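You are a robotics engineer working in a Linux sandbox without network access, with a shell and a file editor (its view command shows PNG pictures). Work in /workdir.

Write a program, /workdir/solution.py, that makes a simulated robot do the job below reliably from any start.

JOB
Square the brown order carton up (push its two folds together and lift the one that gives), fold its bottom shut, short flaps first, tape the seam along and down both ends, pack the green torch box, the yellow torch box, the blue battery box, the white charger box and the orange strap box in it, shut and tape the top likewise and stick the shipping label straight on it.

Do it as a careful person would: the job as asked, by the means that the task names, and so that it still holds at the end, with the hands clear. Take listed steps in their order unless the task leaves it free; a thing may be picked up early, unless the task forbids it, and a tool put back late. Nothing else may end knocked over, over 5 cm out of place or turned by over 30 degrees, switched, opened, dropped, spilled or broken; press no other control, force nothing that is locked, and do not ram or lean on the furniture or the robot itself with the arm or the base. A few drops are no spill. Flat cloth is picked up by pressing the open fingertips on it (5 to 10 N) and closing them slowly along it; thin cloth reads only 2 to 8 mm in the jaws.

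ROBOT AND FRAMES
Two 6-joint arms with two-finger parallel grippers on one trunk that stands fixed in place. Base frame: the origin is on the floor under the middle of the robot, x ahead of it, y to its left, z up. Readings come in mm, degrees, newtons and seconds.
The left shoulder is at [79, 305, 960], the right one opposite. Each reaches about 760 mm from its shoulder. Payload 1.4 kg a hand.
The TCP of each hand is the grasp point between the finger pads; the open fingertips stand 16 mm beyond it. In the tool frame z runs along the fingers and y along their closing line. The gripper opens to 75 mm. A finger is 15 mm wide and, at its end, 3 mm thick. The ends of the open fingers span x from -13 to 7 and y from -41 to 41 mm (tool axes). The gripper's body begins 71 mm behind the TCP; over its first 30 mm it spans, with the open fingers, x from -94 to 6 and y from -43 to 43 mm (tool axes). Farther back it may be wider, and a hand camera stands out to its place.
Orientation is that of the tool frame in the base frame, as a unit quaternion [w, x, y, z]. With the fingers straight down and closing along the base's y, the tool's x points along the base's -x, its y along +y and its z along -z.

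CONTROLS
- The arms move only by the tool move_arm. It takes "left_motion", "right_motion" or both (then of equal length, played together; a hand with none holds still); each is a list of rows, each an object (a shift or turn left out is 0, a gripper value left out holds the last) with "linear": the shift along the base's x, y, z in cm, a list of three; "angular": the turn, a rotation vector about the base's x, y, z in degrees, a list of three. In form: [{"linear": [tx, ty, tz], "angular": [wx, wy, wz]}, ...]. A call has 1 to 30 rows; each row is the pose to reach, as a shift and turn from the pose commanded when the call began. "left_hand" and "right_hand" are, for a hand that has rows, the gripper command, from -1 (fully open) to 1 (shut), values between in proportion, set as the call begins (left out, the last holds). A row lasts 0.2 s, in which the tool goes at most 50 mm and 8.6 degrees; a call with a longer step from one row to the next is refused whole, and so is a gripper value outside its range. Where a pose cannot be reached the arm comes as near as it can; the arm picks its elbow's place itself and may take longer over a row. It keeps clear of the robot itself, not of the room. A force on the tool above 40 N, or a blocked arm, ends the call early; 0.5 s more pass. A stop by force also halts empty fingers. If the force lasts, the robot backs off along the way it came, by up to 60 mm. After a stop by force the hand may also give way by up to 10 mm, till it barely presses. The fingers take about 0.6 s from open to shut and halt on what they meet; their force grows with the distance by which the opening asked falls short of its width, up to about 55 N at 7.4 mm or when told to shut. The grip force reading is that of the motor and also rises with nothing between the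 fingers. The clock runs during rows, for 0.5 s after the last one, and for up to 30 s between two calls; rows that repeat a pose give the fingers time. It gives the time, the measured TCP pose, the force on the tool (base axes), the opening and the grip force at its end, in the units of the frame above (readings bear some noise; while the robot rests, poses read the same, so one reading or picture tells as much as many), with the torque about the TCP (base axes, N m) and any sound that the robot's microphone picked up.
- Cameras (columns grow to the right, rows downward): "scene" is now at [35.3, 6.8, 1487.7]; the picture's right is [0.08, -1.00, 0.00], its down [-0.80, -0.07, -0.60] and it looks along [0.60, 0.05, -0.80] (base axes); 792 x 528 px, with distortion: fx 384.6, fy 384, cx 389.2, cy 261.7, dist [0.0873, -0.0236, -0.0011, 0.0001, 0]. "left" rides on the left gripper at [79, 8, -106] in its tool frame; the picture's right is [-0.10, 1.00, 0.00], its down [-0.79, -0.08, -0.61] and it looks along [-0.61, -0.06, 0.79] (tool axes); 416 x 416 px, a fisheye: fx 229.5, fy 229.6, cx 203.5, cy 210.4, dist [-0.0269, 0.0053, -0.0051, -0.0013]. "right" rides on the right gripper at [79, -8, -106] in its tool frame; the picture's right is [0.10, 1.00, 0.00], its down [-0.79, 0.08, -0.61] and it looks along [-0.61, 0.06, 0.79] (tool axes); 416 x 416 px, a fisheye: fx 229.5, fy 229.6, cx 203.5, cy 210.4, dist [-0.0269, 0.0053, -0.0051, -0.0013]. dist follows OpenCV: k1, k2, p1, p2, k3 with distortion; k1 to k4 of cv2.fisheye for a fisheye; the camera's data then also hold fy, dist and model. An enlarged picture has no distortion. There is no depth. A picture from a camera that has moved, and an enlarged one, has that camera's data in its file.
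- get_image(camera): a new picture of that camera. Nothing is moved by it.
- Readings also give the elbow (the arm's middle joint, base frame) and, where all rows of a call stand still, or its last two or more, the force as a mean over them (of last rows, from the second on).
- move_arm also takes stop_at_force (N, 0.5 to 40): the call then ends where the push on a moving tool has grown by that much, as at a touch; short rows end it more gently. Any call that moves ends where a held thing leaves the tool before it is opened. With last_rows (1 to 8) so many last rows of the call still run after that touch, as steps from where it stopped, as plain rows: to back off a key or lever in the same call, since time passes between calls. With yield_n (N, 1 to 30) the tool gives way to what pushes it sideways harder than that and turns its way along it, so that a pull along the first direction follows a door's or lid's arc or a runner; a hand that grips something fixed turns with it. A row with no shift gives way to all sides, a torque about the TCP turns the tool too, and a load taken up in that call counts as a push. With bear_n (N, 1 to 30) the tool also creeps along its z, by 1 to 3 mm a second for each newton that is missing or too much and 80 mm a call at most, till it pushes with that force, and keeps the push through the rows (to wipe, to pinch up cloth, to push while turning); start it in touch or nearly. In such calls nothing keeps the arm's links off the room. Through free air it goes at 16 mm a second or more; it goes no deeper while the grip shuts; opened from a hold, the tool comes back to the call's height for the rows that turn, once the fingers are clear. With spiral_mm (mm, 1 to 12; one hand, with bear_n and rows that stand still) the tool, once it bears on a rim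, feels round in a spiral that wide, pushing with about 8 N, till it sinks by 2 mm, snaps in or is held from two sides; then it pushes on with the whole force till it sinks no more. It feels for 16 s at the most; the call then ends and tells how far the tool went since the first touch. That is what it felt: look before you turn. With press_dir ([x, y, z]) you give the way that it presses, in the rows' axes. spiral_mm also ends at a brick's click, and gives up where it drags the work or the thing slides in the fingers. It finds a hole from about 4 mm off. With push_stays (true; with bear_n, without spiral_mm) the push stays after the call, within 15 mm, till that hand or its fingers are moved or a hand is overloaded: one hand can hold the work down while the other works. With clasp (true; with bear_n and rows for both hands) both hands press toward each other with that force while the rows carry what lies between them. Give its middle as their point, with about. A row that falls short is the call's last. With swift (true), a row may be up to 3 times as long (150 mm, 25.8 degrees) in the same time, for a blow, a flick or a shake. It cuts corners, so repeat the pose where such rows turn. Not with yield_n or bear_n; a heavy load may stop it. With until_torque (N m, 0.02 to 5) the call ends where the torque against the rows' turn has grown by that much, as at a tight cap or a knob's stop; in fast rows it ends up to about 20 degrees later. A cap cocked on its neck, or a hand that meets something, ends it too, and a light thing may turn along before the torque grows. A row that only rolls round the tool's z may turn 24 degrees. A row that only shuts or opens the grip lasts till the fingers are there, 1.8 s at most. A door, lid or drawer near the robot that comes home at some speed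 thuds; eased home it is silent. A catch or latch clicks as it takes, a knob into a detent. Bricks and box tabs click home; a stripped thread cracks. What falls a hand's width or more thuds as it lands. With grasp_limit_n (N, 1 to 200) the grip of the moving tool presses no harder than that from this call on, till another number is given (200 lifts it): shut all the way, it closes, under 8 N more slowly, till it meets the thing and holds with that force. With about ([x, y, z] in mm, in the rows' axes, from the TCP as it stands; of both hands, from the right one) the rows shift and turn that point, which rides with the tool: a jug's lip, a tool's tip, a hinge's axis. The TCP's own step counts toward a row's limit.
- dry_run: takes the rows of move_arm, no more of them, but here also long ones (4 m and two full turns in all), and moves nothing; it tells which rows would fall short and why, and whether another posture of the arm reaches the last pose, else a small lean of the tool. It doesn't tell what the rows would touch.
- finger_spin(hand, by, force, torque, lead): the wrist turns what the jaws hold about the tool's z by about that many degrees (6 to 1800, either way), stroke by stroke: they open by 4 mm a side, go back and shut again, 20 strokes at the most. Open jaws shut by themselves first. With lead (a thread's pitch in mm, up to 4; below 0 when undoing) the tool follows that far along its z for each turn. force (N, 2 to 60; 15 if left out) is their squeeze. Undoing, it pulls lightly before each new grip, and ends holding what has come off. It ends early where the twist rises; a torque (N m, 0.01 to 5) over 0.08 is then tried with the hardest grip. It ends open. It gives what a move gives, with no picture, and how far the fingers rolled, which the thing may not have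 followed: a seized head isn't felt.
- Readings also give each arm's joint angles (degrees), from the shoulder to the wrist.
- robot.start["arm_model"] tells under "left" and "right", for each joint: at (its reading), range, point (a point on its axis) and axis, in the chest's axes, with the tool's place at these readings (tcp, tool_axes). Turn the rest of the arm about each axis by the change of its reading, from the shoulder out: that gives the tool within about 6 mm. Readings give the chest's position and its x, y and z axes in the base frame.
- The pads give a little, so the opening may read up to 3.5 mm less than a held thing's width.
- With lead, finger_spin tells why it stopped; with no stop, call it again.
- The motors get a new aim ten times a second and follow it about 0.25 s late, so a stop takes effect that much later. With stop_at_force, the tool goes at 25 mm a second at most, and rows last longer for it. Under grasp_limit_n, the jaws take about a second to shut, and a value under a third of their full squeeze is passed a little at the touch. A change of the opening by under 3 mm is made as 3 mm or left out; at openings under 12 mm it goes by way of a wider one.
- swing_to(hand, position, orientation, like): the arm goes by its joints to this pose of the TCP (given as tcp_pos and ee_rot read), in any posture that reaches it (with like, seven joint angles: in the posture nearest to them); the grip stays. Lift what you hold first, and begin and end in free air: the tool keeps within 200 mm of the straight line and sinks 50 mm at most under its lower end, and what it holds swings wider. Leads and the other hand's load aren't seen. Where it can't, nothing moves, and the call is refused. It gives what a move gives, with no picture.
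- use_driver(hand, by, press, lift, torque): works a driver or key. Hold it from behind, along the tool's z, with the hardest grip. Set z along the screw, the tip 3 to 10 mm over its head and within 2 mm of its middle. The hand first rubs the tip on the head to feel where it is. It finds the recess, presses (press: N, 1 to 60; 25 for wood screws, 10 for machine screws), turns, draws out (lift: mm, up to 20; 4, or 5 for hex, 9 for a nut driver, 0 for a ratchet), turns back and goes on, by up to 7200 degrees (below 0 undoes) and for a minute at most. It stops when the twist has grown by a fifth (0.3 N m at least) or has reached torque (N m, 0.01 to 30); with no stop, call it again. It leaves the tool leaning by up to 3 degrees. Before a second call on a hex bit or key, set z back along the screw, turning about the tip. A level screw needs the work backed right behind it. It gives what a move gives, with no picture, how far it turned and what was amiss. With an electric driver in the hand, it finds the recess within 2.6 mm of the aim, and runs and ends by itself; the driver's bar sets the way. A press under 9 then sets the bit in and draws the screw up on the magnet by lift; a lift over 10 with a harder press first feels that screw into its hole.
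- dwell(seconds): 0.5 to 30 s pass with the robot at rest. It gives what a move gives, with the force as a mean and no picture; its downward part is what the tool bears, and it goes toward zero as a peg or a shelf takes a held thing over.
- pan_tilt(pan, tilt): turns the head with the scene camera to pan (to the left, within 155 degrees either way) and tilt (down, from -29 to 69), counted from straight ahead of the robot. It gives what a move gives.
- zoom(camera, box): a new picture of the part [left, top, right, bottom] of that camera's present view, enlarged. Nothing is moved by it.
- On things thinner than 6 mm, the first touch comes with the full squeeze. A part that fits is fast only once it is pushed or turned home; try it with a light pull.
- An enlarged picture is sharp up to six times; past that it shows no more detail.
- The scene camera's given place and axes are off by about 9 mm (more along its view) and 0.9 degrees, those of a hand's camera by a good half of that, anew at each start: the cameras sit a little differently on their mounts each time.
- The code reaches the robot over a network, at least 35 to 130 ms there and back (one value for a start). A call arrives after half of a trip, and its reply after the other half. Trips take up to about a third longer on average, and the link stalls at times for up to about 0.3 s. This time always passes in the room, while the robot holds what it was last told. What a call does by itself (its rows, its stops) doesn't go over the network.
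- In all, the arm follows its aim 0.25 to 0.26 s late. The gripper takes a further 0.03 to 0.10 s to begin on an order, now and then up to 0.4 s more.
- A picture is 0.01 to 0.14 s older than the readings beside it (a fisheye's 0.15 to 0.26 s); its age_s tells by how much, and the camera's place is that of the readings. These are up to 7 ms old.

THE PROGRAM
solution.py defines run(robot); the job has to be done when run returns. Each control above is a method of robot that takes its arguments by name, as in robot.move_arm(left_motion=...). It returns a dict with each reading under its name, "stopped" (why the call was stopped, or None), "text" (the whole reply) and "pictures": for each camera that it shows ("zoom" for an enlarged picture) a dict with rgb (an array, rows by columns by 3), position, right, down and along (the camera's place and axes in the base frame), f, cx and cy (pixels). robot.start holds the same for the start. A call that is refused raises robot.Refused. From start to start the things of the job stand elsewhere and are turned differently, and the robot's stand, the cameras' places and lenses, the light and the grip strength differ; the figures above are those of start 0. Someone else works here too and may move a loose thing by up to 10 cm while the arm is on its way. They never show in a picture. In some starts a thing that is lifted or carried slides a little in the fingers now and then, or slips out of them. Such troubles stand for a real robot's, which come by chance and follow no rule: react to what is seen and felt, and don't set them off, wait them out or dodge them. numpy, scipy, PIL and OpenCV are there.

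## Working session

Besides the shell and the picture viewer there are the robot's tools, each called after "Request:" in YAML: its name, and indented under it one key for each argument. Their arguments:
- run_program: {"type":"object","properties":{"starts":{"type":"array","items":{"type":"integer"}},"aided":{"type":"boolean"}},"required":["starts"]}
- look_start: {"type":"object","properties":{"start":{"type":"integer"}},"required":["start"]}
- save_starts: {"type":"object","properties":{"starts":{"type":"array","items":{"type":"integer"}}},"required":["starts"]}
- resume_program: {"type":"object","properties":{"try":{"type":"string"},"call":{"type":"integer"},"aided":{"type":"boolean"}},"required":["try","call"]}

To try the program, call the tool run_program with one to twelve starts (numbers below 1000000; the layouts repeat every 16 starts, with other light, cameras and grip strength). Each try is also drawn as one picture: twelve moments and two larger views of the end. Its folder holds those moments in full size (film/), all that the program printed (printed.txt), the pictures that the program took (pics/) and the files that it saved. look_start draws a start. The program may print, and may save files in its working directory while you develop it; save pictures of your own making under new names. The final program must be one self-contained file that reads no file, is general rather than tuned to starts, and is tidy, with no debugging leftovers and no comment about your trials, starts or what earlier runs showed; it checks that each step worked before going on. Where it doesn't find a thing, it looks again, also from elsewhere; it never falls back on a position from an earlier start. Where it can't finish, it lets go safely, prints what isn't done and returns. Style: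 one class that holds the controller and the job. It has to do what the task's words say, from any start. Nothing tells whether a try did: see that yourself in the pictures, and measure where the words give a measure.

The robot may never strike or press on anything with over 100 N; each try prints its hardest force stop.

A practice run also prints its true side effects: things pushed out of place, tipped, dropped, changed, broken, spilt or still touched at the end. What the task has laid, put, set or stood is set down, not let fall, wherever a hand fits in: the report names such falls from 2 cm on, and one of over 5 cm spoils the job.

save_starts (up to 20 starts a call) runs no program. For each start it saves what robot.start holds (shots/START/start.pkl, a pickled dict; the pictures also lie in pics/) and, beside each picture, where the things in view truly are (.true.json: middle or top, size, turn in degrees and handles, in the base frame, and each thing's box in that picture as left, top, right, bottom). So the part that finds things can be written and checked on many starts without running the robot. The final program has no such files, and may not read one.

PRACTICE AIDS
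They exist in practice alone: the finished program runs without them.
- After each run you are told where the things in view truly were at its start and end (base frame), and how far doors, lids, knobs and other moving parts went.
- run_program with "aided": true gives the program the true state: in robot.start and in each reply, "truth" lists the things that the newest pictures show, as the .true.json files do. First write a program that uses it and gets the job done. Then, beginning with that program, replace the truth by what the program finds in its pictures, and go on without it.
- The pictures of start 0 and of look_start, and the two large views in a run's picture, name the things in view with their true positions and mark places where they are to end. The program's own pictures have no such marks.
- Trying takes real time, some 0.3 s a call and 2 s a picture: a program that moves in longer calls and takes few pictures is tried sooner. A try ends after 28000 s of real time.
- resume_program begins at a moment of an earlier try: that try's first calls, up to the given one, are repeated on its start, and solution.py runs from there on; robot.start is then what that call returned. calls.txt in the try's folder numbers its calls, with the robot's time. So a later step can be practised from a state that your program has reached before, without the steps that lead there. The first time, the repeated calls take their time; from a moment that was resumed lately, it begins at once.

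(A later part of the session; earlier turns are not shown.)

```bash
cd /workdir; cat src/c_sight.py; cat src/f_pack.py
```

```text
    # ------------------------------------------------------------ seeing

    def unhidden(self, view, bare=False):
        """Per pixel: 0 where an arm or, unless bare, what it holds is in the way, else 1."""
        clear = np.ones(view['rgb'].shape[:2], np.float32)
        for hand in HANDS:
            beads = self.beads(hand, solve(hand, self.tool(hand))[0], self.width(hand), bare)
            depths = (beads[:, :3] - view['position']) @ view['along']
            beads, depths = beads[depths > 60], depths[depths > 60]
            for pixel, radius in zip(project(view, beads[:, :3]), view['f'] * (1.15 * beads[:, 3] + 11) / depths):
                cv2.circle(clear, tuple(int(value) for value in pixel.clip(-9000, 9000)), int(radius), 0, -1)
        return clear

    def overview(self):
        """The head's whole view, with its colours worked out and what lies beyond the table masked."""
        view = remounted(self.call('get_image', camera='scene')['pictures']['scene'], self.mount)
        if self.tint is None:
            self.tint = table_tint(view)
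        values, unhidden = chroma(view), self.unhidden(view)
        light = table_light(values, self.tint, unhidden)
        self.head = dict(view, size=view['rgb'].shape[1::-1], rgb=None, lights=np.dstack([values[..., 2], light]))
        tiles = corners(solid(pose(), (x, y, TABLE), (130, 200, 0)) for x in range(215, 1020, 130) for y in range(-700, 701, 200))
        return dict(view, tones=tones(values, self.tint, light), unhidden=unhidden * (outline(view, tiles) > 0), print=3)

    def close_up(self, point, radius, bare=False):
        """An enlarged view from the head of what lies within radius of a point, matched to the overview's exposure."""
        size = np.array(self.head['size'])
        half = radius * self.head['f'] / np.dot(point - self.head['position'], self.head['along'])
        half = np.clip(half, size[1] / 12, size[1] / 2) * size / size[1]
        middle = np.clip(project(self.head, point), half, size - half)
        left, top, right, bottom = box = [int(value) for value in (*(middle - half), *(middle + half))]
        view = halved(remounted(self.call('zoom', camera='scene', box=box)['pictures']['zoom'], self.mount))
        values, unhidden = chroma(view), self.unhidden(view, bare)
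        before, light = np.moveaxis(cv2.resize(self.head['lights'][top:bottom, left:right], unhidden.shape[::-1]), -1, 0)
        exposure = np.median((values[..., 2] - before)[unhidden >= unhidden.max()])
        strokes = 3 if view['f'] < 600 else 5  # pixels across printed strokes
        return dict(view, tones=tones(values, self.tint, light + exposure), unhidden=unhidden, print=strokes)

    def calibrate(self):
        views = []
        for pan, tilt in ((-45, 66), (-30, 35), (30, 35), (45, 66), (0, 68), (0, 53)):
            self.call('pan_tilt', pan=pan, tilt=tilt)
            views.append(self.call('get_image', camera='scene')['pictures']['scene'])
        self.mount = mounting_error(views)

    def search(self, view, scores, model, height, yaws, joined=5):
        """The places (x, y, yaw) at which a model fits patches of its colour, the best first."""
        def cover(place):
            return covered(view, scores, model(*place))

        def fit(place):
            return agreement(view, scores, model(*place))

        def centred(point, yaw):
            moments = cv2.moments(outline(view, sum(model(*point[:2], yaw)[::2], [])) * view['unhidden'])
            middle = on_plane(view, vec(moments['m10'], moments['m01']) / (moments['m00'] + 1), height)
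            return vec(*(2 * point - middle)[:2], yaw)

        points = patches(view, scores[0], height, joined)
        behind, beside, _ = apply(inverse(self.poses['card']), points).T
        groups = [sorted((centred(point, yaw) for yaw in yaws), key=cover)[-4:] for point in points[(behind < 0) | (abs(beside) > 260)]]
        found = [max((fitted(view, scores, model, trial, (12, 12, 8), rounds=1) for trial in group), key=cover)
                 for group in sorted(groups, key=lambda group: fit(group[-1]))[-5:]]
        return sorted((place for place in found if fit(place) > 0), key=fit, reverse=True)

    def locate(self, name, scoring, model, height, radius, yaws, guess=None, joined=5, good=0.6, around=None):
        """A thing's place (x, y, yaw) and a view of it. It is sought at guess, around a point, all over, then with the head turned."""
        def guesses():
            if guess is not None:
                yield guess
            for point in (guess, around):
                if point is not None:
                    view = self.close_up(vec(*point[:2], height), radius + 170)
                    yield from self.search(view, scoring(view), model, height, yaws, joined)[:2]
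            for pan in (0, 30, -30):
                if pan:
                    self.call('pan_tilt', pan=pan, tilt=50)
                view = self.overview()
                if pan:
                    self.call('pan_tilt', pan=0, tilt=53)
                    self.overview()
                yield from self.search(view, scoring(view), model, height, yaws, joined)[:3]

        for trial in guesses():
            near = self.close_up(vec(*trial[:2], height), radius)
            scores = scoring(near)
            if trial is guess and in_sight(near, model(*guess)) < 0.25 and covered(near, scores[:1], model(*guess)) > -20:
                return guess, near
            turns = (0, 180, 30, 210, -30, 150) if len(scores) > 1 else (0,)
            place = max((fitted(near, scores, model, trial + (0, 0, turn), (8, 8, 4)) for turn in turns),
                        key=lambda place: covered(near, scores, model(*place)))
            if agreement(near, scores, model(*place)) > good:
                return place, near
        raise RuntimeError(f'the {name} is not to be seen')

    def known_place(self, name):
        return vec(*self.poses[name][:2, 3], heading(self.poses[name])) if name in self.poses else None

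    def body(self, place=None, shear=None):
        """Frame at the middle of the carton's walls, with z toward its upper (or near) end."""
        place = self.place if place is None else place
        if self.lying:
            rise = CARD + WIDTH / 2 * np.sin(np.radians(self.shear if shear is None else shear))
            return level(*place, TABLE + rise) @ pose(R=rot(Y, -90))
        return level(*place, TABLE + DEPTH / 2 + (FLAP if self.lower == OPEN else CARD / 2))

    def carton_at(self, place=None, shear=None, upper=None):
        return carton_solids(self.body(place, shear), self.shear if shear is None else shear,
                             self.upper if upper is None else upper, self.lower)

    def set_carton(self, place=None, **state):
        self.place = self.place if place is None else np.array(place, float)
        vars(self).update(state)
        self.solids['carton'] = self.carton_at()

    def see_carton(self, with_shear=False):
        """The carton's place, and the angle between its walls as long as that can change."""
        def model(x, y, yaw, shear=self.shear):
            return [corners(self.carton_at((x, y, yaw), shear))]

        def scoring(view):
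            flaps = [solid(self.rim(), (15, 0, 55), (WIDTH + 50, LENGTH + 50, 110))] if self.upper == HALF_SHUT else []
            contents = [solid(self.rim(), (0, 0, -35), (WIDTH, LENGTH - 40, 0))] if self.packed else []
            if self.packed and self.upper == SHUT:
                contents = [solid(self.label_place(), (0, 0, 0), (LABEL_SIZE[0] + 50, LABEL_SIZE[1] + 40, 0))]
            score = likeness(view, 'brown') * (outline(view, corners(flaps)) == 0)
            score = np.where(outline(view, corners(self.solids['card'])) > 0, score.clip(-1, 0), score)
            return [np.where(outline(view, corners(contents)) > 0, score.clip(0), score)]

        (x, y, yaw), view = self.locate('carton', scoring, model, self.body((0, 0, 0))[2, 3], 260, range(-45, 46, 15), self.place,
                                        good=0.3 if self.upper in (BENT, HALF_SHUT) else 0.55)
        place = vec(x, y, wrap(yaw, 180))
        if with_shear or self.shear > 45 and self.lower == OPEN and self.upper in (OPEN, SPLAYED, BENT):
            *place, self.shear = fitted(view, scoring(view), model, vec(*place, self.shear), (5, 5, 2, 4))
        self.set_carton(place)
        return view

    def see_tube(self):
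        """The lying carton's place and the angle between its walls."""
        view = self.close_up(vec(*self.place[:2], TABLE + 70), 290)
        scores = [likeness(view, 'brown')]

        def model(x, y, yaw, shear):
            return [corners(self.carton_at((x, y, yaw), np.clip(shear, 2, 135)))]

        x, y, _ = next(iter(patches(view, scores[0], TABLE + 70, 5)), (*self.place[:2], 0))
        found = [fitted(view, scores, model, vec(x, y, self.place[2], shear), (12, 12, 5, 12)) for shear in (5, 50, 90)]
        best = max(found, key=lambda parameters: agreement(view, scores, model(*parameters)))
        self.set_carton(best[:3], shear=float(np.clip(best[3], 2, 135)))
        if agreement(view, scores, model(*best)) < 0.6:
            self.see_carton()

    def see_gun(self):
        place, _ = self.locate('tape gun', coloured('red'), lambda *place: [gun_red_parts(level(*place, GUN_HEIGHT))], GUN_HEIGHT + 20,
                            190, range(0, 360, 15), self.known_place('gun'), joined=25)
        self.set_gun(level(*place, GUN_HEIGHT))

    def set_gun(self, G):
        self.poses['gun'], self.solids['gun'] = G, gun_solids(G)

    def see_label(self):
        def model(*place):
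            return [label_parts(level(*place, LABEL_HEIGHT), FLAT)]

        (x, y, yaw), _ = self.locate('label', coloured('white'), model, LABEL_HEIGHT, 110, range(-45, 46, 15), self.known_place('label'))
        label = self.poses['label'] = level(x, y, wrap(yaw, 180), LABEL_HEIGHT)
        self.solids['feeder'] = [solid(label, (26, 0, -38), (114, 116, 76)), solid(label, (0, 0, 0), (*LABEL_SIZE, 2))]

    def resting(self, colour, x, y, yaw):
        """The pose of a box at a place on its board, or beside it."""
        outside = max((max(np.abs(apply(inverse(T), (x, y, 0))[:2]) - half[:2]) for T, half in self.solids.get('order board', [])), default=-99)
        return level(x, y, yaw, np.interp(outside, (-10, 20), (BOARD_TOP, TABLE)) + GOODS[colour][2] / 2)

    def box_model(self, colour):
        return lambda *place: box_layers(self.resting(colour, *place), np.array(GOODS[colour]), self.head['position'])

    def box_scoring(self, colour):
        """Scores a view for a box, leaving out what the boxes in front of it hide."""
        def distance(name):
            return np.linalg.norm((self.poses[name][:3, 3] - self.head['position'])[:2]) if name in self.poses else np.inf

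        in_front = corners(self.solids[name][0] for name in GOODS if name in self.solids and distance(name) < distance(colour) - 30)
        return lambda view: box_scores(dict(view, unhidden=view['unhidden'] * (outline(view, in_front) == 0)), colour)

    def see_box(self, colour):
        length, _, height = GOODS[colour]
        others = [self.poses[name][:3, 3] for name in GOODS if name in self.solids]
        place, view = self.locate(colour + ' box', self.box_scoring(colour), self.box_model(colour), BOARD_TOP + height / 2, length / 2 + 50,
                                  range(0, 360, 20), self.known_place(colour), good=0.45, around=np.mean(others, 0) if others else None)
        self.set_box(colour, self.resting(colour, *place))
        return view

    def box_has_moved(self, colour, before):
        """Whether a box, of which the hand may now hide a part, fits its known place worse than in an earlier view."""
        layers = self.box_model(colour)(*self.known_place(colour))
        now = self.close_up(self.poses[colour][:3, 3], GOODS[colour][0] / 2 + 50)
        fits = [agreement(view, [score * now['unhidden'] for score in self.box_scoring(colour)(view)], layers) for view in (before, now)]
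        return fits[1] < fits[0] - 0.25

    def set_box(self, colour, B):
        self.poses[colour], self.solids[colour] = B, [solid(B, (0, 0, 0), GOODS[colour])]

    def see_card(self):
        def model(*place):
            return [corners([sign_solid(level(*place))])]

        view = self.overview()
        white = [cv2.morphologyEx(likeness(view, 'white'), cv2.MORPH_CLOSE, np.ones((25, 25))) * view['unhidden']]
        trial = max((vec(x, y, 0) for x in range(500, 900, 40) for y in range(-200, 350, 50)), key=lambda place: covered(view, white, model(*place)))
        self.poses['card'] = level(*fitted(view, white, model, trial, (20, 20, 4)))
        self.solids['card'] = [sign_solid(self.poses['card'])]

    def see_scale(self):
        """Correct the head camera's place along its view by the known size of the flat carton."""
        def model(x, y, yaw, nearer):
            return [[part - nearer * view['along'] * (0, 0, 1) for part in corners(self.carton_at((x, y, yaw)))]]

        view = self.see_carton()
        nearer = fitted(view, [likeness(view, 'brown')], model, vec(*self.place, -OUTLINE_GAIN), (3, 3, 1, 8))[3]
        self.mount[2] += np.clip(nearer + OUTLINE_GAIN, -20, 20)
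        self.overview()
        self.see_carton()

    def see_boards(self):
        """The two boards, each of which lies under some of the things."""
        goods = np.mean([self.poses[colour][:2, 3] for colour in GOODS], 0)
        tools = (self.poses['label'][:2, 3] + 2 * self.poses['gun'][:2, 3]) / 3
        for name, size, middle, yaw in (('order board', (210, 320, 8), goods, heading(self.poses['green'])),
                                        ('tools board', (340, 270, 8), tools, heading(self.poses['label']))):
            def model(*place, size=size):
                return [corners([solid(level(*place), (0, 0, 4), size)])]

            near = self.close_up(vec(*middle, TABLE), 260)
            self.poses[name] = level(*fitted(near, [likeness(near, 'slate')], model, vec(*middle, yaw), (25, 25, 4)))
            self.solids[name] = [solid(self.poses[name], (0, 0, 4), size)]

    def survey(self):
        self.travel(PARKED, PARKED, grip={'left': 0, 'right': 0})
        self.calibrate()
        self.see_card()
        self.see_scale()
        self.see_gun()
        self.see_label()
        for colour in 2 * list(GOODS):  # the second time it is known which box hides which
            self.see_box(colour)
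        self.see_boards()

    # ------------------------------------------------------------ packing

    def plan_grip(self, colour, B, offset, obstacles):
        """The most upright way to take a box at B: the tool's pose, its lean along the box and its opening. None if there is none."""
        size = GOODS[colour]
        opening = min(FULL_OPENING, size[1] + 26)
        tilts = np.linspace(-1, 1, 9) * (20 if colour in TORCHES else 12)
        options = sorted(itertools.product((0, 180), (0, -7, 7, -14, 14), tilts), key=lambda option: abs(option[1]) + abs(option[2]))
        grips = np.array([B @ pose(R=rot(Z, flip)) @ box_grip(size, offset, lean, tilt) for flip, lean, tilt in options])
        rooms = [self.room('left', poses, obstacles, opening) + 6 for poses in (grips, grips @ pose(-55 * Z))]
        margins = [solve('left', poses)[1] for poses in (shifted(grips, -15 * Z), shifted(grips, 25 * Z) @ pose(-45 * Z))]
        for wanted in (4, 1):
            for T, (_, lean, _), room in zip(grips, options, np.min(rooms + margins, 0)):
                if room > wanted:
                    return T, lean, opening
        return None

    def shift_to_reach(self, colour, offset):
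        B = self.poses[colour]
        inward = unit((LEFT_SHOULDER - B[:3, 3]) * (1, 1, 0))
        distances = (distance for distance in range(0, 150, 10) if self.plan_grip(colour, shifted(B, distance * inward), offset, []))
        return (next(distances, 150) + (15 if colour in TORCHES else 35)) * inward

    def make_way(self, colour, shift):
        """Draw nearer the boxes that a box's shift would leave no room for a finger beside."""
        B, distance = self.poses[colour], np.linalg.norm(shift)
        shares = np.linspace(0, 1, int(distance / 4) + 2)
        swept = placed(shifted(B, shares[:, None] * shift), box_beads(GOODS[colour]))
        for other in TORCHES if colour in TORCHES else SMALL_GOODS:
            if other in self.solids and (self.poses[other] - B)[:3, 3] @ shift > 25 * distance:
                tight = gap_to_solids(swept, self.solids[other], floor=0) < 22
                if tight[:-2].any():
                    self.draw_nearer(other, (1.1 - shares[tight.argmax()]) * shift)

    def draw_nearer(self, colour, shift):
        """Hook the shut fingers behind a box and slide it toward the robot. A box out of their reach is drawn a little by its top."""
        self.make_way(colour, shift)
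        self.see_box(colour)
        B, size, outward = self.poses[colour], np.array(GOODS[colour]), -unit(shift)
        edge = np.min(size[:2] / 2 / (np.abs(outward @ B[:3, :2]) + 1e-6))
        obstacles, options = self.obstacles(colour, 'order board'), []
        for beyond, slant, side in itertools.product((9, 5, 0, -5), range(20, 72, 4), (1, -1)):
            tip = B[:3, 3] + (edge + beyond) * outward + (size[2] / 2 - max(0, beyond) / 2) * Z
            T = at_tip(tip, frame(outward * np.tan(np.radians(slant)) - Z, side * np.cross(Z, outward)))
            room = self.room('left', np.array([T, shifted(T, 30 * Z), shifted(T, shift / 3)]), obstacles, 0).min()
            options.append((min(room, 6) + beyond - 0.1 * slant - 99 * (room < -3), beyond, T, tip))
        merit, beyond, T, tip = max(options, key=lambda option: option[0])
        if merit < -50:
            raise RuntimeError(f'the {colour} box is out of reach')
        press = -2.2 * Z
        if beyond < 5:
            shift, press = -outward * min(np.linalg.norm(shift), size[1] * 0.6), -3.5 * Z
        self.travel(left=shifted(T, 30 * Z), grip={'left': 0})
        self.go(left=[T, loaded('left', T, (press, tip))], step=10, rest=2)
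        self.go(left=[loaded('left', shifted(T, share * shift), (press - 2 * outward, tip + share * shift)) for share in (0, 1)], step=8)
        self.go(left=[shifted(T, shift + 5 * outward + height * Z) for height in (0, 50)], step=20)
        self.set_box(colour, shifted(B, shift))
        self.park('left')
        self.see_box(colour)

    def close_on(self, colour, T):
        """Bring the open jaws down round a box and shut them. The height of a small box's grip is felt from what it lies on."""
        size, up = GOODS[colour], -T[:3, 2]
        if colour in TORCHES:
            if self.descend('left', T, 45 * up) > 16:
                return False
        else:
            rise = size[2] - 11 - self.opening['left'] / 2 * abs(T[2, 1])
            higher = self.descend('left', shifted(T, -rise * up), (rise + 35) * up, beyond=12)
            self.go(left=shifted(T, (higher + 2) * up), step=8, rest=2)
        self.grip('left', 0, rest=8, grasp_limit_n=BOX_SQUEEZE)
        return self.width('left') > min(size) - 6

    def take_box(self, colour, offset):
        """Returns the tool's lean along the box."""
        size, misses = GOODS[colour], 0
        for _ in range(10):
            view = self.see_box(colour)
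            B = self.poses[colour]
            plan = self.plan_grip(colour, B, offset, self.obstacles(colour, 'order board', *(SMALL_GOODS if colour in TORCHES else ())))
            if plan is None:
                self.draw_nearer(colour, self.shift_to_reach(colour, offset))
                continue
            T, lean, opening = plan
            T = shifted(T, (0, 9, -9)[misses % 3] * B[:3, 1])
            self.travel(left=T @ pose(-55 * Z), grip={'left': opening})
            if self.box_has_moved(colour, view):
                self.park('left')
                continue
            if self.close_on(colour, T):
                self.load['left'] = placed(inverse(box_grip(size, offset, lean)), box_beads(size))
                self.box_taken_at = self.tool('left')
                del self.solids[colour]
                self.go(left=[shifted(T, 15 * Z), shifted(T, 25 * Z) @ pose(-45 * Z)], step=15)
                return lean
            misses += 1
            self.grip('left', opening)
            self.go(left=T @ pose(-55 * Z))
            self.park('left')
        raise RuntimeError(f'the {colour} box could not be taken')

    def put_box_back(self):
        T = self.box_taken_at
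        self.travel(left=shifted(T, 25 * Z) @ pose(-45 * Z), step=28)
        self.go(left=[shifted(T, 15 * Z), T], step=10, rest=3)
        self.load['left'] = None
        self.grip('left', min(self.width('left') + 16, FULL_OPENING))
        self.go(left=T @ pose(-55 * Z))

    def floor(self):
        """Frame in the middle of the upright carton's floor, with x along the carton and y toward the robot."""
        return level(*self.place, TABLE + 2 * CARD + 0.5) @ pose(R=rot(Z, 90))

    def entry(self, T):
        """The way down between the flaps, in the middle of the carton, toward the tool's pose T."""
        floor = self.floor()
        middle = shifted(T, -0.7 * floor[:3, 1] * (floor[:3, 1] @ (T - floor)[:3, 3]) - T[2, 3] * Z)
        return [within_reach('left', shifted(middle, height * Z), -floor[:3, 0]) for height in (1000, 960, 920, 885)]

    def roomiest(self, poses):
        """Of the left tool's poses in the carton, the one that keeps the hand and wrist farthest from the flaps."""
        beads = self.beads('left', solve('left', np.array(poses))[0], 45)[:, UPPER_BEADS:]
        high = np.flatnonzero(beads[0, :, 2] > TABLE + DEPTH)
        return poses[gap_to_solids(beads[:, high], self.carton_at()).argmax()]

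    def set_in(self, T, beyond, gap):
        """Set the left hand's box down in the carton with the tool at about T, and open the jaws by gap."""
        way, across = self.entry(T), self.floor()[:3, 1]
        self.travel(left=way[0], step=30)
        self.go(left=way[1:], step=20, rest=0)
        for shift in (0, 8, -8, 16, -16):
            if self.descend('left', shifted(T, shift * across), 72 * Z, beyond) < 12 + beyond:
                self.go(left=shifted(self.aim['left'], -0.6 * min(self.lag('left')[2] + 3, 0) * Z), step=8)
                self.load['left'] = None
                self.grip('left', self.width('left') + gap)
                if self.width('left') < self.opening['left'] - 1.2:
                    self.grip('left', self.width('left') - 2)
                return
        raise RuntimeError('something is in the way in the carton')

    def push_to_wall(self, side):
        """Feel the top of the torch box just set in, and push it to its wall. Returns the frame of the lane beside it."""
        def fingers(y, z):
            return floor @ at_tip(vec(5, side * y, z), rot(X, -7 * (side < 0)) @ frame(-Z, X))

        floor, (_, width, height) = self.floor(), GOODS['green']
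        outward = side * floor[:3, 1]
        self.go(left=shifted(self.aim['left'], 55 * Z), step=15, rest=0)
        self.grip('left', 0, rest=2)
        higher = self.descend('left', fingers(35, height), 28 * Z, beyond=12)
        if abs(higher) > 18:
            raise RuntimeError('the torch box does not lie flat in the carton')
        floor = shifted(floor, higher * Z)
        self.go(left=fingers(35, height + 20), step=15, rest=0)
        for y in (-8, 0, -16, 8):
            if self.descend('left', fingers(y, height - 22), 42 * Z) < 13:
                self.go(left=shifted(self.aim['left'], (40 - y) * outward), step=6, rest=2)
                face = outward @ (apply(self.tool('left'), (0, 0, 12)) - floor[:3, 3]) + 4
                self.go(left=shifted(self.aim['left'], -20 * outward), step=10, rest=0)
                return shifted(floor, outward * (face - (WIDTH - CARD) / 2 + width))
        raise RuntimeError('the torch boxes lie askew')

    def pack_box(self, colour):
        """The torch boxes go along the walls, blue and white in the lane between them, and orange on top of blue."""
        if colour in self.packed:
            return
        size, lane = GOODS[colour], None
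        side = 1 if colour in ('yellow', 'white') else -1
        self.park()
        lean = self.take_box(colour, 0 if colour in TORCHES else 18 * side)
        self.see_carton()
        if colour in TORCHES:
            hold = box_grip(size, 0, lean, -7 * (side < 0))
            self.set_in(self.roomiest([self.floor() @ pose((x, 35 * side, size[2] / 2)) @ hold for x in range(-25, 26, 5)]), 12, 12)
            self.packed.append(colour)
            lane = self.push_to_wall(side)
        else:
            # The fingers thicken upward, so they stop short of the floor in order not to wedge in the lane.
            height = {'blue': 36, 'white': 41, 'orange': 53}[colour]
            tcp = self.floor() @ self.middle_lane @ pose((23 * side, 0, height))
            self.set_in(self.roomiest([tcp @ pose(R=rot(Y, lean) @ frame(-Z, X)) for lean in range(-12, 13, 2)]), 0, 5)
            self.packed.append(colour)
        self.go(left=shifted(self.aim['left'], 55 * Z), step=15, rest=2)
        if self.lag('left')[2] > 14:
            self.grip('left', max(0, self.width('left') - 6))
        self.go(left=self.entry(self.aim['left'])[::-1], step=25)
        self.park('left')
        self.grip('left', 40, rest=1, grasp_limit_n=200)
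        self.see_carton()
        if lane is not None:
            self.middle_lane = inverse(self.floor()) @ lane
```

```bash
cd /workdir; cat dev/build.py; cat dev/harness.py 2>/dev/null | head -150; cat dev/rg.sh dev/lg.sh
```

```text
import sys,glob,base64,os
# usage: build.py [final] | [exp=dev/x.py] [from=run:call] [until=step]
def source(): return ''.join(open(f).read() for f in sorted(glob.glob('/workdir/src/*.py')))
if __name__=='__main__':
    a=dict(x.split('=') if '=' in x else (x,1) for x in sys.argv[1:]); s=source()
    if 'final' not in a:
        st=None
        if 'from' in a:
            r,c=a['from'].split(':'); st=base64.b64encode(open(glob.glob('/workdir/runs/%s*/state_%s.pkl'%(r,c))[0],'rb').read()).decode()
        s=s[:s.index('def run(robot)')]+'STATE=%r\nUNTIL=%r\nBEGIN=%r\nVERBOSE=%r\nKEEP=%r\nPEEK=%r\n'%(st,a.get('until'),a.get('begin'),int(a.get('v',0)),'keep' in a,a.get('peek'))+open('/workdir/dev/harness.py').read()
        if 'exp' in a: s+='\n'+open(a['exp']).read()
    compile(s,'solution','exec'); open('/workdir/solution.py','w').write(s)
import pickle, base64, time, traceback, sys
np.set_printoptions(precision=1, suppress=True, linewidth=220)
class Dev(CartonPacker):
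    def __init__(s, robot):
        super().__init__(robot); s.calls=0; s.truth={}; s.done=0; s.log=open('log.txt','w')
        if STATE: vars(s).update(pickle.loads(base64.b64decode(STATE)))
        else: s.note(robot.start)
        if isinstance(s.tint,dict): s.tint=s.tint['scene']; s.fresh=True
    def say(s,*a,loud=False):
        print('#%d'%s.calls,*a,file=s.log,flush=True)
        if loud or VERBOSE: print('#%d'%s.calls,*a)
    def save(s):
        d={k:v for k,v in vars(s).items() if k not in('robot','log') and not callable(v)}; d['reading']={k:v for k,v in s.reading.items() if k not in('pictures','truth','arm_model','text')}
        pickle.dump(d,open('state_%d.pkl'%s.calls,'wb'))
    def note(s,r):
        for t in r.get('truth') or []: s.truth[t['name'].replace('brown order ','')]=dict(t,call=s.calls)
    def where(s):
        f=sys._getframe(2); names=[]
        while f:
            if f.f_code.co_name not in('call','send','play','go','flaps','go_both','wrapped','work','run','<module>','<lambda>') and f.f_globals is globals(): names.append('%s:%d'%(f.f_code.co_name,f.f_lineno))
            f=f.f_back
        return '<'.join(names[:2])
    def call(s,control,**k):
        s.save(); s.calls+=1; r=super().call(control,**k); s.note(r)
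        extra=[l for l in r['text'].split('\n') if not l.startswith(('clock','left_','right_','chest','head','stops so far','left joints','right joints')) and control=='move_arm']
        if extra: s.say('!',s.where(),extra,loud='heard' not in extra[0])
        if control in('zoom','get_image'): print('#%d'%s.calls,control,s.where(),s.brief(),file=s.log,flush=True)
        return r
    def brief(s):
        t={n:v for n,v in s.truth.items() if v['call']==s.calls}; c=t.get('carton')
        return (c and (c['centre'],c['yaw'],c['tilt'])), ' '.join('%s %g'%(''.join(w[0] if w!='back' else 'k' for w in n.split()[1:]),v['now']) for n,v in sorted(t.items()) if 'now' in v)
    def play(s,rows,grip=None,**k):
        w=s.where(); super().play(rows,grip,**k)
        for h in rows: print('#%d'%s.calls,w,h[0],'p',s.tool(h)[:3,3],'lag',s.lag(h),'F',np.array(s.reading[h+'_ft_force']),'w',s.width(h),'q',solve(h,s.tool(h))[0].round().astype(int),file=s.log,flush=True)
        if any(w.startswith(k+':') or k=='fold_long_flap' and k in w for k in (PEEK or '').split(',') if k): s.peek(w)
    def peek(s,tag):
        # practice only: one more picture, to log the truth
        if not PEEK: return
        P=s.body()[:3,3]+Z*60; s.close_up(P,330); t=s.truth; g=t.get('red tape gun'); o=[]
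        if s.load['right'] is not None and g and g['call']==s.calls and s.gun_grip is not None:
            G=s.tool('right')@inverse(s.gun_grip); o=['gun err',G[:3,3]-g['centre'],'roller',apply(inverse(s.rim()),apply(G,ROLLER)),g['yaw'],g['tilt']]
        s.say('peek',tag,s.brief(),*o,s.sounds.count('rip'),s.box_truth())
    def box_truth(s):
        b=s.true_body(); o=[]
        for k in GOODS:
            t=[v for n,v in s.truth.items() if n.startswith(k) and 'size' in v]
            if t and t[0]['call']==s.calls:
                p=np.array(t[0]['centre'])
                if s.load['left'] is not None and np.linalg.norm(p-s.tool('left')[:3,3])<70: o.append('%s HELD %s'%(k[0],apply(inverse(s.tool('left')),p)))
                if b and np.abs(p-b[0])[:2].max()<125: o.append('%s %s y%d t%d'%(k[0],p-b[0]*(1,1,0),wrap(t[0]['yaw']-b[1]-90,180),t[0]['tilt']))
        return ' '.join(o)
    def true_body(s):
        t=s.truth; w=[t.get('carton %s wall'%n) for n in('left','right')]
        if all(w) and all(x['call']==s.calls for x in w):
            d=np.subtract(w[0]['centre'],w[1]['centre']); return np.mean([x['centre'] for x in w],0),np.degrees(np.arctan2(-d[0],d[1])),w[0]['now']
        c=t.get('carton')
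        if c and c['call']==s.calls and not s.lying and s.shear>88:
            yaw=wrap(c['yaw']+90,180); u=rot(Z,yaw)@X; p=np.array(c['centre']); return p-u*91.5*np.sign(u@(p-s.body()[:3,3])),yaw,0
    def compare(s,name,args):
        key={'see_gun':('gun','red tape gun'),'see_label':('label','shipping label'),'see_box':(args and args[0],)*2}.get(name)
        if key:
            t=[v for n,v in s.truth.items() if n.startswith(key[1]) and 'size' in v]; P=s.poses[key[0]]
            if t: s.say(name,key[0],P[:3,3],'err',P[:3,3]-t[0]['centre'],'%.1f'%wrap(heading(P)-t[0]['yaw'],90),loud=t[0]['call']==s.calls and np.linalg.norm(P[:3,3]-t[0]['centre'])>5)
        elif name in('see_carton','see_tube'):
            b=s.true_body(); s.say(name,s.place,'%.1f'%s.shear,b and ('err',s.body()[:3,3]-b[0],round(float(wrap(s.place[2]-b[1],180)),1),b[2]))
        elif name=='see_boards':
            t=s.truth.get('order board'); P=s.poses['order board']; B=s.poses['tools board']
            s.say('order',t and (P[:2,3]-t['centre'][:2],round(wrap(heading(P)-t['yaw'],180),1)),'tools',B[:2,3],round(heading(B),1),'label in board',apply(inverse(B),s.poses['label'][:3,3]),'card','card' in s.solids and s.solids['card'][0][0][:3,3])
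    def steps(s):
        all_=super().steps()
        def wrap_step(i,name,step):
            def go():
                s.done=i; s.say('STEP',i,name,'t=%.0f'%s.reading['clock'])
                try: step()
                except RuntimeError as e: s.say('Trouble',repr(e)[12:],'<'.join('%s:%d'%(f.name,f.lineno) for f in traceback.extract_tb(e.__traceback__)[:0:-1] if f.name not in('play','go','wrapped','go_both','<lambda>')),loud=True); raise
                s.done=i+1; s.save()
            return name,go
        first=int(BEGIN) if BEGIN else s.done
        return [wrap_step(i,*x) for i,x in enumerate(all_) if first<=i<(int(UNTIL) if UNTIL else 99)]
def _moved(s,k,v):
    r=CartonPacker.box_has_moved(s,k,v); s.say('moved?',k,r,loud=r); return r
Dev.box_has_moved=_moved
def _hook(name):
    def wrapped(s,*a,**k):
        r=getattr(CartonPacker,name)(s,*a,**k); s.compare(name,a); return r
    setattr(Dev,name,wrapped)
for _n in dir(CartonPacker):
    if _n.startswith('see_'): _hook(_n)
def main(c): c.work()
def run(robot):
    c=Dev(robot)
    try:
        if vars(c).pop('fresh',0): c.overview()
        main(c)
    except Exception as e: c.say('FAILED',repr(e),'<'.join('%s:%d'%(f.name,f.lineno) for f in traceback.extract_tb(e.__traceback__)[:-7:-1]),loud=True)
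    c.save(); c.say('END step %d t=%.0f cpu=%.0f'%(c.done,c.reading['clock'],time.process_time()),loud=True)
    if not KEEP: robot.get_image(camera='scene'); robot.pan_tilt(pan=150,tilt=-29)
def _label(s,L,profile):
    r=CartonPacker.label_at(s,L,profile); t=s.truth.get('shipping label'); b=s.true_body()
    s.say('label_at',r[0][:3,3],'%.1f fit %.2f'%(heading(r[0]),r[1]),t and t['call']==s.calls and (t['centre'],t['yaw'],t['tilt']),b and (b[0],round(float(b[1]),1))); return r
Dev.label_at=_label
def _roll(s,*a,**k):
    r=CartonPacker.roll(s,*a,**k); s.say('ROLL',a[-1][:2],a[-1][3:] and a[-1][3],'->',r[0],[x for x in s.sounds if x]); return r
Dev.roll=_roll
def _sight(s,*a,**k):
    CartonPacker.sight_gun(s,*a,**k); g=s.truth.get('red tape gun'); G=shifted(s.held_gun(),s.roller_error)
    s.say('ROLL sight',s.roller_error,g and g['call']==s.calls and ('centre err',G[:3,3]-g['centre'],g['yaw'],round(heading(G)),g['tilt'],round(float(np.degrees(np.arccos(G[2,2]))))))
Dev.sight_gun=_sight
def ends(c):
    """practice only: both hand cameras look at the end walls"""
    W=c.body(); goals={}
    for h,sd in SIDE.items():
        best=None
        for az,el,dist in itertools.product((20,35,50),(25,40),(230,270)):
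            d=rot(Z,c.place[2]+sd*az)@vec(0,sd*np.cos(np.radians(el)),np.sin(np.radians(el))); wall=W[:3,3]+sd*125*rot(Z,c.place[2])@Y; eye=wall+dist*d
            for roll in range(0,360,30):
                R=frame(-d,rot(d,roll)@Z)@frame(vec(-0.45,0,0.89),X).T; T=pose(eye-R@vec(79,0,-106),R); r=min(c.room(h,T[None],c.obstacles(),0)[0],30)-0.2*az
                if best is None or r>best[0]: best=(r,T)
        goals[h]=best[1]
    for h in HANDS:
        c.travel(**{h:goals[h]},grip={h:75}); c.call('get_image',camera=h); c.park(h)
#!/bin/bash
# rg.sh run a b [width] : log of calls a..b
awk -F'[# ]' -v a=$2 -v b=$3 '$2>=a && $2<=b' /workdir/runs/$1*/log.txt | grep -v "get_image" | sed -E 's/<(fold_from|fold_fl|succ|see|locate|main|fold_long)[a-z_]*:[0-9]+//g; s/close_up:[0-9]+//; s/ F \[.*//; s/\.0\b//g; s/(kw|rw) [-0-9.]+ ?//g; s/array//; s/[][(),'"'"']//g; s/  +/ /g' | cut -c1-${4:-140}
#!/bin/bash
# usage: lg.sh run [egrep pattern] [width]
grep -vE "^#[0-9]+ (zoom|get_image)" /workdir/runs/$1*/log.txt | grep -E "${2:-.}" | sed -E "s/<(main|go):[0-9]+//; s/ g \[.*//; s/(kw|lw|rw) [-0-9.]+ ?//g; s/array\(//; s/  +/ /g" | cut -c1-${3:-210}
```

```bash
cd /workdir; bash dev/rg.sh 158_start83 60 104 170; echo; bash dev/rg.sh 158_start79 70 104 170
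```

```text
#60 feel_down:764<pop:1154 l p 531.2 271.1 766. lag -1.7 0.3 -3. 
#60 feel_down:764<pop:1154 r p 528.8 -195.8 771.3 lag -1.3 -0.4 -2.6
#61 feel_down:764<pop:1154 l p 531.2 271.3 762.3 lag -1.7 0.1 -2.3
#61 feel_down:764<pop:1154 r p 528.1 -195.4 768.1 lag -0.6 -0.8 -2.4
#62 feel_down:764<pop:1154 l p 531.8 271.4 760.5 lag -2.4 -0. -3.5
#62 feel_down:764<pop:1154 r p 528.2 -195.3 766. lag -0.7 -0.9 -3.3
#63 feel_down:764<pop:1154 l p 530.7 271.1 756. lag -1.2 0.3 -2. 
#63 feel_down:764<pop:1154 r p 528.7 -195.2 763.3 lag -1.2 -1. -3.6
#64 feel_down:764<pop:1154 l p 530.7 271.5 753.5 lag -1.2 -0.1 -2.5
#64 feel_down:764<pop:1154 r p 528.1 -195.6 760.1 lag -0.6 -0.6 -3.4
#65 feel_down:764<pop:1154 l p 531.5 271.1 750.2 lag -2. 0.3 -2.2
#65 feel_down:764<pop:1154 r p 528.1 -195.8 759.8 lag -0.6 -0.4 -6.1
#66 feel_down:764<pop:1154 l p 531.5 271.3 750.1 lag -2. 0.1 -5.1
#67 squeeze:1146<pop:1156 l p 528.8 253.6 751. lag -3. -42.8 6.4
#67 squeeze:1146<pop:1156 r p 526.7 -173.6 761.1 lag 0.3 39.6 6.7
#68 squeeze:1146<pop:1157 l p 529.2 255.1 751. lag -1.6 -37.9 6.3
#68 squeeze:1146<pop:1157 r p 525.9 -167.8 809. lag 3.1 42.4 10.8
#69 squeeze:1146<pop:1158 l p 527. 221.3 748.2 lag -13.2 -36.5 3.2
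#69 squeeze:1146<pop:1158 r p 529.2 -202.7 815.2 lag 2.3 44.9 0.9
#70 squeeze:1146<pop:1160 l p 526.7 219. 748.8 lag -25.4 -77.2 19.4
#70 squeeze:1146<pop:1160 r p 527.9 -193.9 815.2 lag -1.8 89.7 4.3
#71 squeeze:1146<pop:1161 l p 527.3 221.3 748. lag -11.1 -30.3 2.4
#71 squeeze:1146<pop:1161 r p 528.1 -174.5 861.1 lag -0.7 40.6 1.8
#72 zoom 529 92 742 -89 0 kbf 0 ktf 0 fbf 0 lbf 0 ltf 0 lw 35.7 rbf -0
#72 see_tube 531. 15.8 0.6 35.4 None
#74 square_up:1191 l p 405.5 108.9 754.5 lag 2.5 -3.2 6.6
#74 square_up:1191 r p 413.3 -51.2 875.1 lag 2.7 11.5 -6.3
#76 square_up:1194 l p 408.8 151. 815.5 lag 1.5 1.2 2.3
#76 square_up:1194 r p 412.6 -246.6 915.1 lag 1.3 0.9 1.4
#77 zoom None kbf 0 ktf 0 lbf 0 ltf 0 lw 94.4 rbf -0 rtf -0 
#77 see_tube 417.2 -30.5 4.8 94.8 err 0.7 -1. -0.3 0.1 94.4
#77 STEP 3 stand it bottom up t=124
#78 travel:838<reach_for:1127 l p 402.2 168.6 847.7 lag 1. -1.1 0.5
#79 travel:838<reach_for:1127 r p 436.7 -227.5 850. lag 0.1 -0.5 -1.7
#80 zoom None lbf 0 ltf 0 lw 94.4 rbf -0 rtf -0 
#80 see_carton 417.2 -30.9 4.8 94.8 err 0.7 -1.4 -0.3 0.1 94.4
#81 carry_carton:1249<turn_carton:1278 l p 404.3 135.3 835.9 lag 0.2 -25. 16.2
#81 carry_carton:1249<turn_carton:1278 r p 434.2 -199.3 835.2 lag -10.4 24.7 4.3
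#83 carry_carton:1250<turn_carton:1278 l p 382.3 162.9 886.9 lag 3.3 -15.8 -5. 
#83 carry_carton:1250<turn_carton:1278 r p 390.2 -169.3 875.9 lag -5.2 22.6 6.4
#84 carry_carton:1251<turn_carton:1278 l p 383.2 163.8 881.1 lag 1.9 -3.5 -5.8
#84 carry_carton:1251<turn_carton:1278 r p 388.5 -170.8 873. lag -3.8 10.9 2.6
#85 carry_carton:1252<turn_carton:1278 l p 385. 196.1 882.1 lag 0.1 2.4 3.3
#85 carry_carton:1252<turn_carton:1278 r p 383. -197.7 882.5 lag 2.2 -0.8 2.9
#86 zoom 285 4 874 -81 88 kbf 0 lbf 0 ltf 1.7 lw 75.5 rbf -0 rtf 0 
#87 zoom <guesses:924 285 4 874 -81 88 kbf 0 lbf 0 ltf 1.7 lw 75.5 rbf -0 rtf 0 
#88 zoom 285 4 874 -81 88 kbf 0 lbf 0 ltf 1.7 lw 75.5 rbf -0 rtf 0 
#90 zoom 285 4 874 -81 88 kbf 0 lbf 0 ltf 1.7 lw 75.5 rbf -0 rtf 0 
#95 zoom 285 4 874 -81 88 kbf 0 lbf 0 ltf 1.7 lw 75.5 rbf -0 rtf 0 
#100 zoom 285 4 874 -81 88 kbf 0 lbf 0 ltf 1.7 lw 75.5 rbf -0 rtf 0 
#100 Trouble the carton is not to be seen locate:945<carry_carton:1258<turn_carton:1278
#101 back_off:847<let_go:2085 l p 354.3 196.7 911.2 lag -1. -0.6 2.9
#102 back_off:847<let_go:2085 r p 385. -198.1 885. lag 0. -0.3 0. 
#103 travel:838<park:850 l p 114.7 568.3 1047.6 lag 1.2 -1.3 1.3
#104 travel:838<park:850 r p 115.2 -568.5 1046.9 lag 0.7 1.6 2. 

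#70 squeeze:1146<pop:1160 l p 353.7 269.3 756.4 lag -42.9 -58.6 21. 
#70 squeeze:1146<pop:1160 r p 303.8 -153.2 809.1 lag 40.5 89.4 19. 
#71 squeeze:1146<pop:1161 l p 355.2 273. 758.3 lag -20.5 -27.6 3.8
#71 squeeze:1146<pop:1161 r p 300.4 -144.5 848.2 lag 22.8 57.9 15.5
#72 squeeze:1146<pop:1160 l p 350.6 268.4 756.1 lag -39.7 -57.6 21.3
#72 squeeze:1146<pop:1160 r p 308.7 -149.5 811.4 lag 35.3 85.6 16.7
#73 squeeze:1146<pop:1161 l p 352.3 272.7 757.5 lag -17.4 -27.3 4.6
#73 squeeze:1146<pop:1161 r p 302.5 -144. 848.5 lag 20.5 57.4 15.1
#75 squeeze:1146<pop:1160 l p 350.6 268.4 756.1 lag -39.7 -57.6 21.3
#75 squeeze:1146<pop:1160 r p 311.4 -148.9 812.4 lag 32.5 85. 15.7
#76 squeeze:1146<pop:1161 l p 351.2 271.3 755.8 lag -16.3 -25.8 6.3
#76 squeeze:1146<pop:1161 r p 309.5 -129.5 859.3 lag 13. 41.9 4.4
#77 zoom 337 141 745 -98 2 kbf 0.5 ktf 0 fbf 1.2 lbf -1.2 ltf 0 lw 34.2 rbf 0.5
#77 see_tube 328.5 66.4 -8. 33.9 None
#79 square_up:1191 l p 408.7 148.8 763.8 lag -1.9 -4.7 6.3
#79 square_up:1191 r p 415. -16.3 873.7 lag 0.5 15.7 -8.8
#81 square_up:1194 l p 409. 190. 825. lag 1.2 0.8 2.5
#81 square_up:1194 r p 413.9 -206.3 911.1 lag -0.1 -0.9 1.6
#82 zoom None kbf 0.4 lbf -0.9 ltf 0 lw 94.4 rbf 0.4 rtf -0 
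#82 see_tube 415.2 17.2 -1.4 94.2 err 2.7 0.2 -0.2 0.1 94.4
#82 STEP 3 stand it bottom up t=144
#83 travel:838<reach_for:1127 l p 423.9 216.4 848.6 lag -1. -0.9 -0.3
#84 travel:838<reach_for:1127 r p 413.5 -180.4 849.9 lag -0.5 -0.7 -1.5
#85 zoom None lbf -0.9 ltf 0 lw 94.3 rbf 0.4 rtf -0 
#85 see_carton 414.6 17. -1.5 94.2 err 2.1 -0. -0.2 0.1 94.3
#86 carry_carton:1249<turn_carton:1278 l p 421.9 182.7 838.1 lag -7.3 -21. 4.7
#86 carry_carton:1249<turn_carton:1278 r p 411.6 -147.9 838.2 lag -2.4 21.7 10.3
#88 carry_carton:1250<turn_carton:1278 l p 386.7 166.9 875.1 lag -1.3 -20.2 7.1
#88 carry_carton:1250<turn_carton:1278 r p 386.2 -166.5 875.1 lag -0.9 19.7 7. 
#89 carry_carton:1251<turn_carton:1278 l p 385.9 167.9 871.8 lag -1. -8. 3.8
#89 carry_carton:1251<turn_carton:1278 r p 385.4 -167.4 872. lag -0.5 7.4 3.5
#90 carry_carton:1252<turn_carton:1278 l p 384. 197.4 883.1 lag 1.1 1.2 2.3
#90 carry_carton:1252<turn_carton:1278 r p 384.2 -197.4 882.6 lag 0.9 -1.1 2.8
#91 zoom 395 1 925 -92 180 ftf 0.9 lbf -0.9 ltf 0 lw 89.8 rbf 0.4 rtf -0 
#92 zoom <guesses:924 395 1 925 -92 180 ftf 0.9 lbf -0.9 ltf 0 lw 89.8 rbf 0.4 rtf -0 
#93 zoom 395 1 925 -92 180 ftf 0.9 lbf -0.9 ltf 0 lw 89.8 rbf 0.4 rtf -0 
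#95 zoom 395 1 925 -92 180 ftf 0.9 lbf -0.9 ltf 0 lw 89.8 rbf 0.4 rtf -0 
#100 zoom 395 1 925 -92 180 ftf 0.9 lbf -0.9 ltf 0 lw 89.8 rbf 0.4 rtf -0 
```

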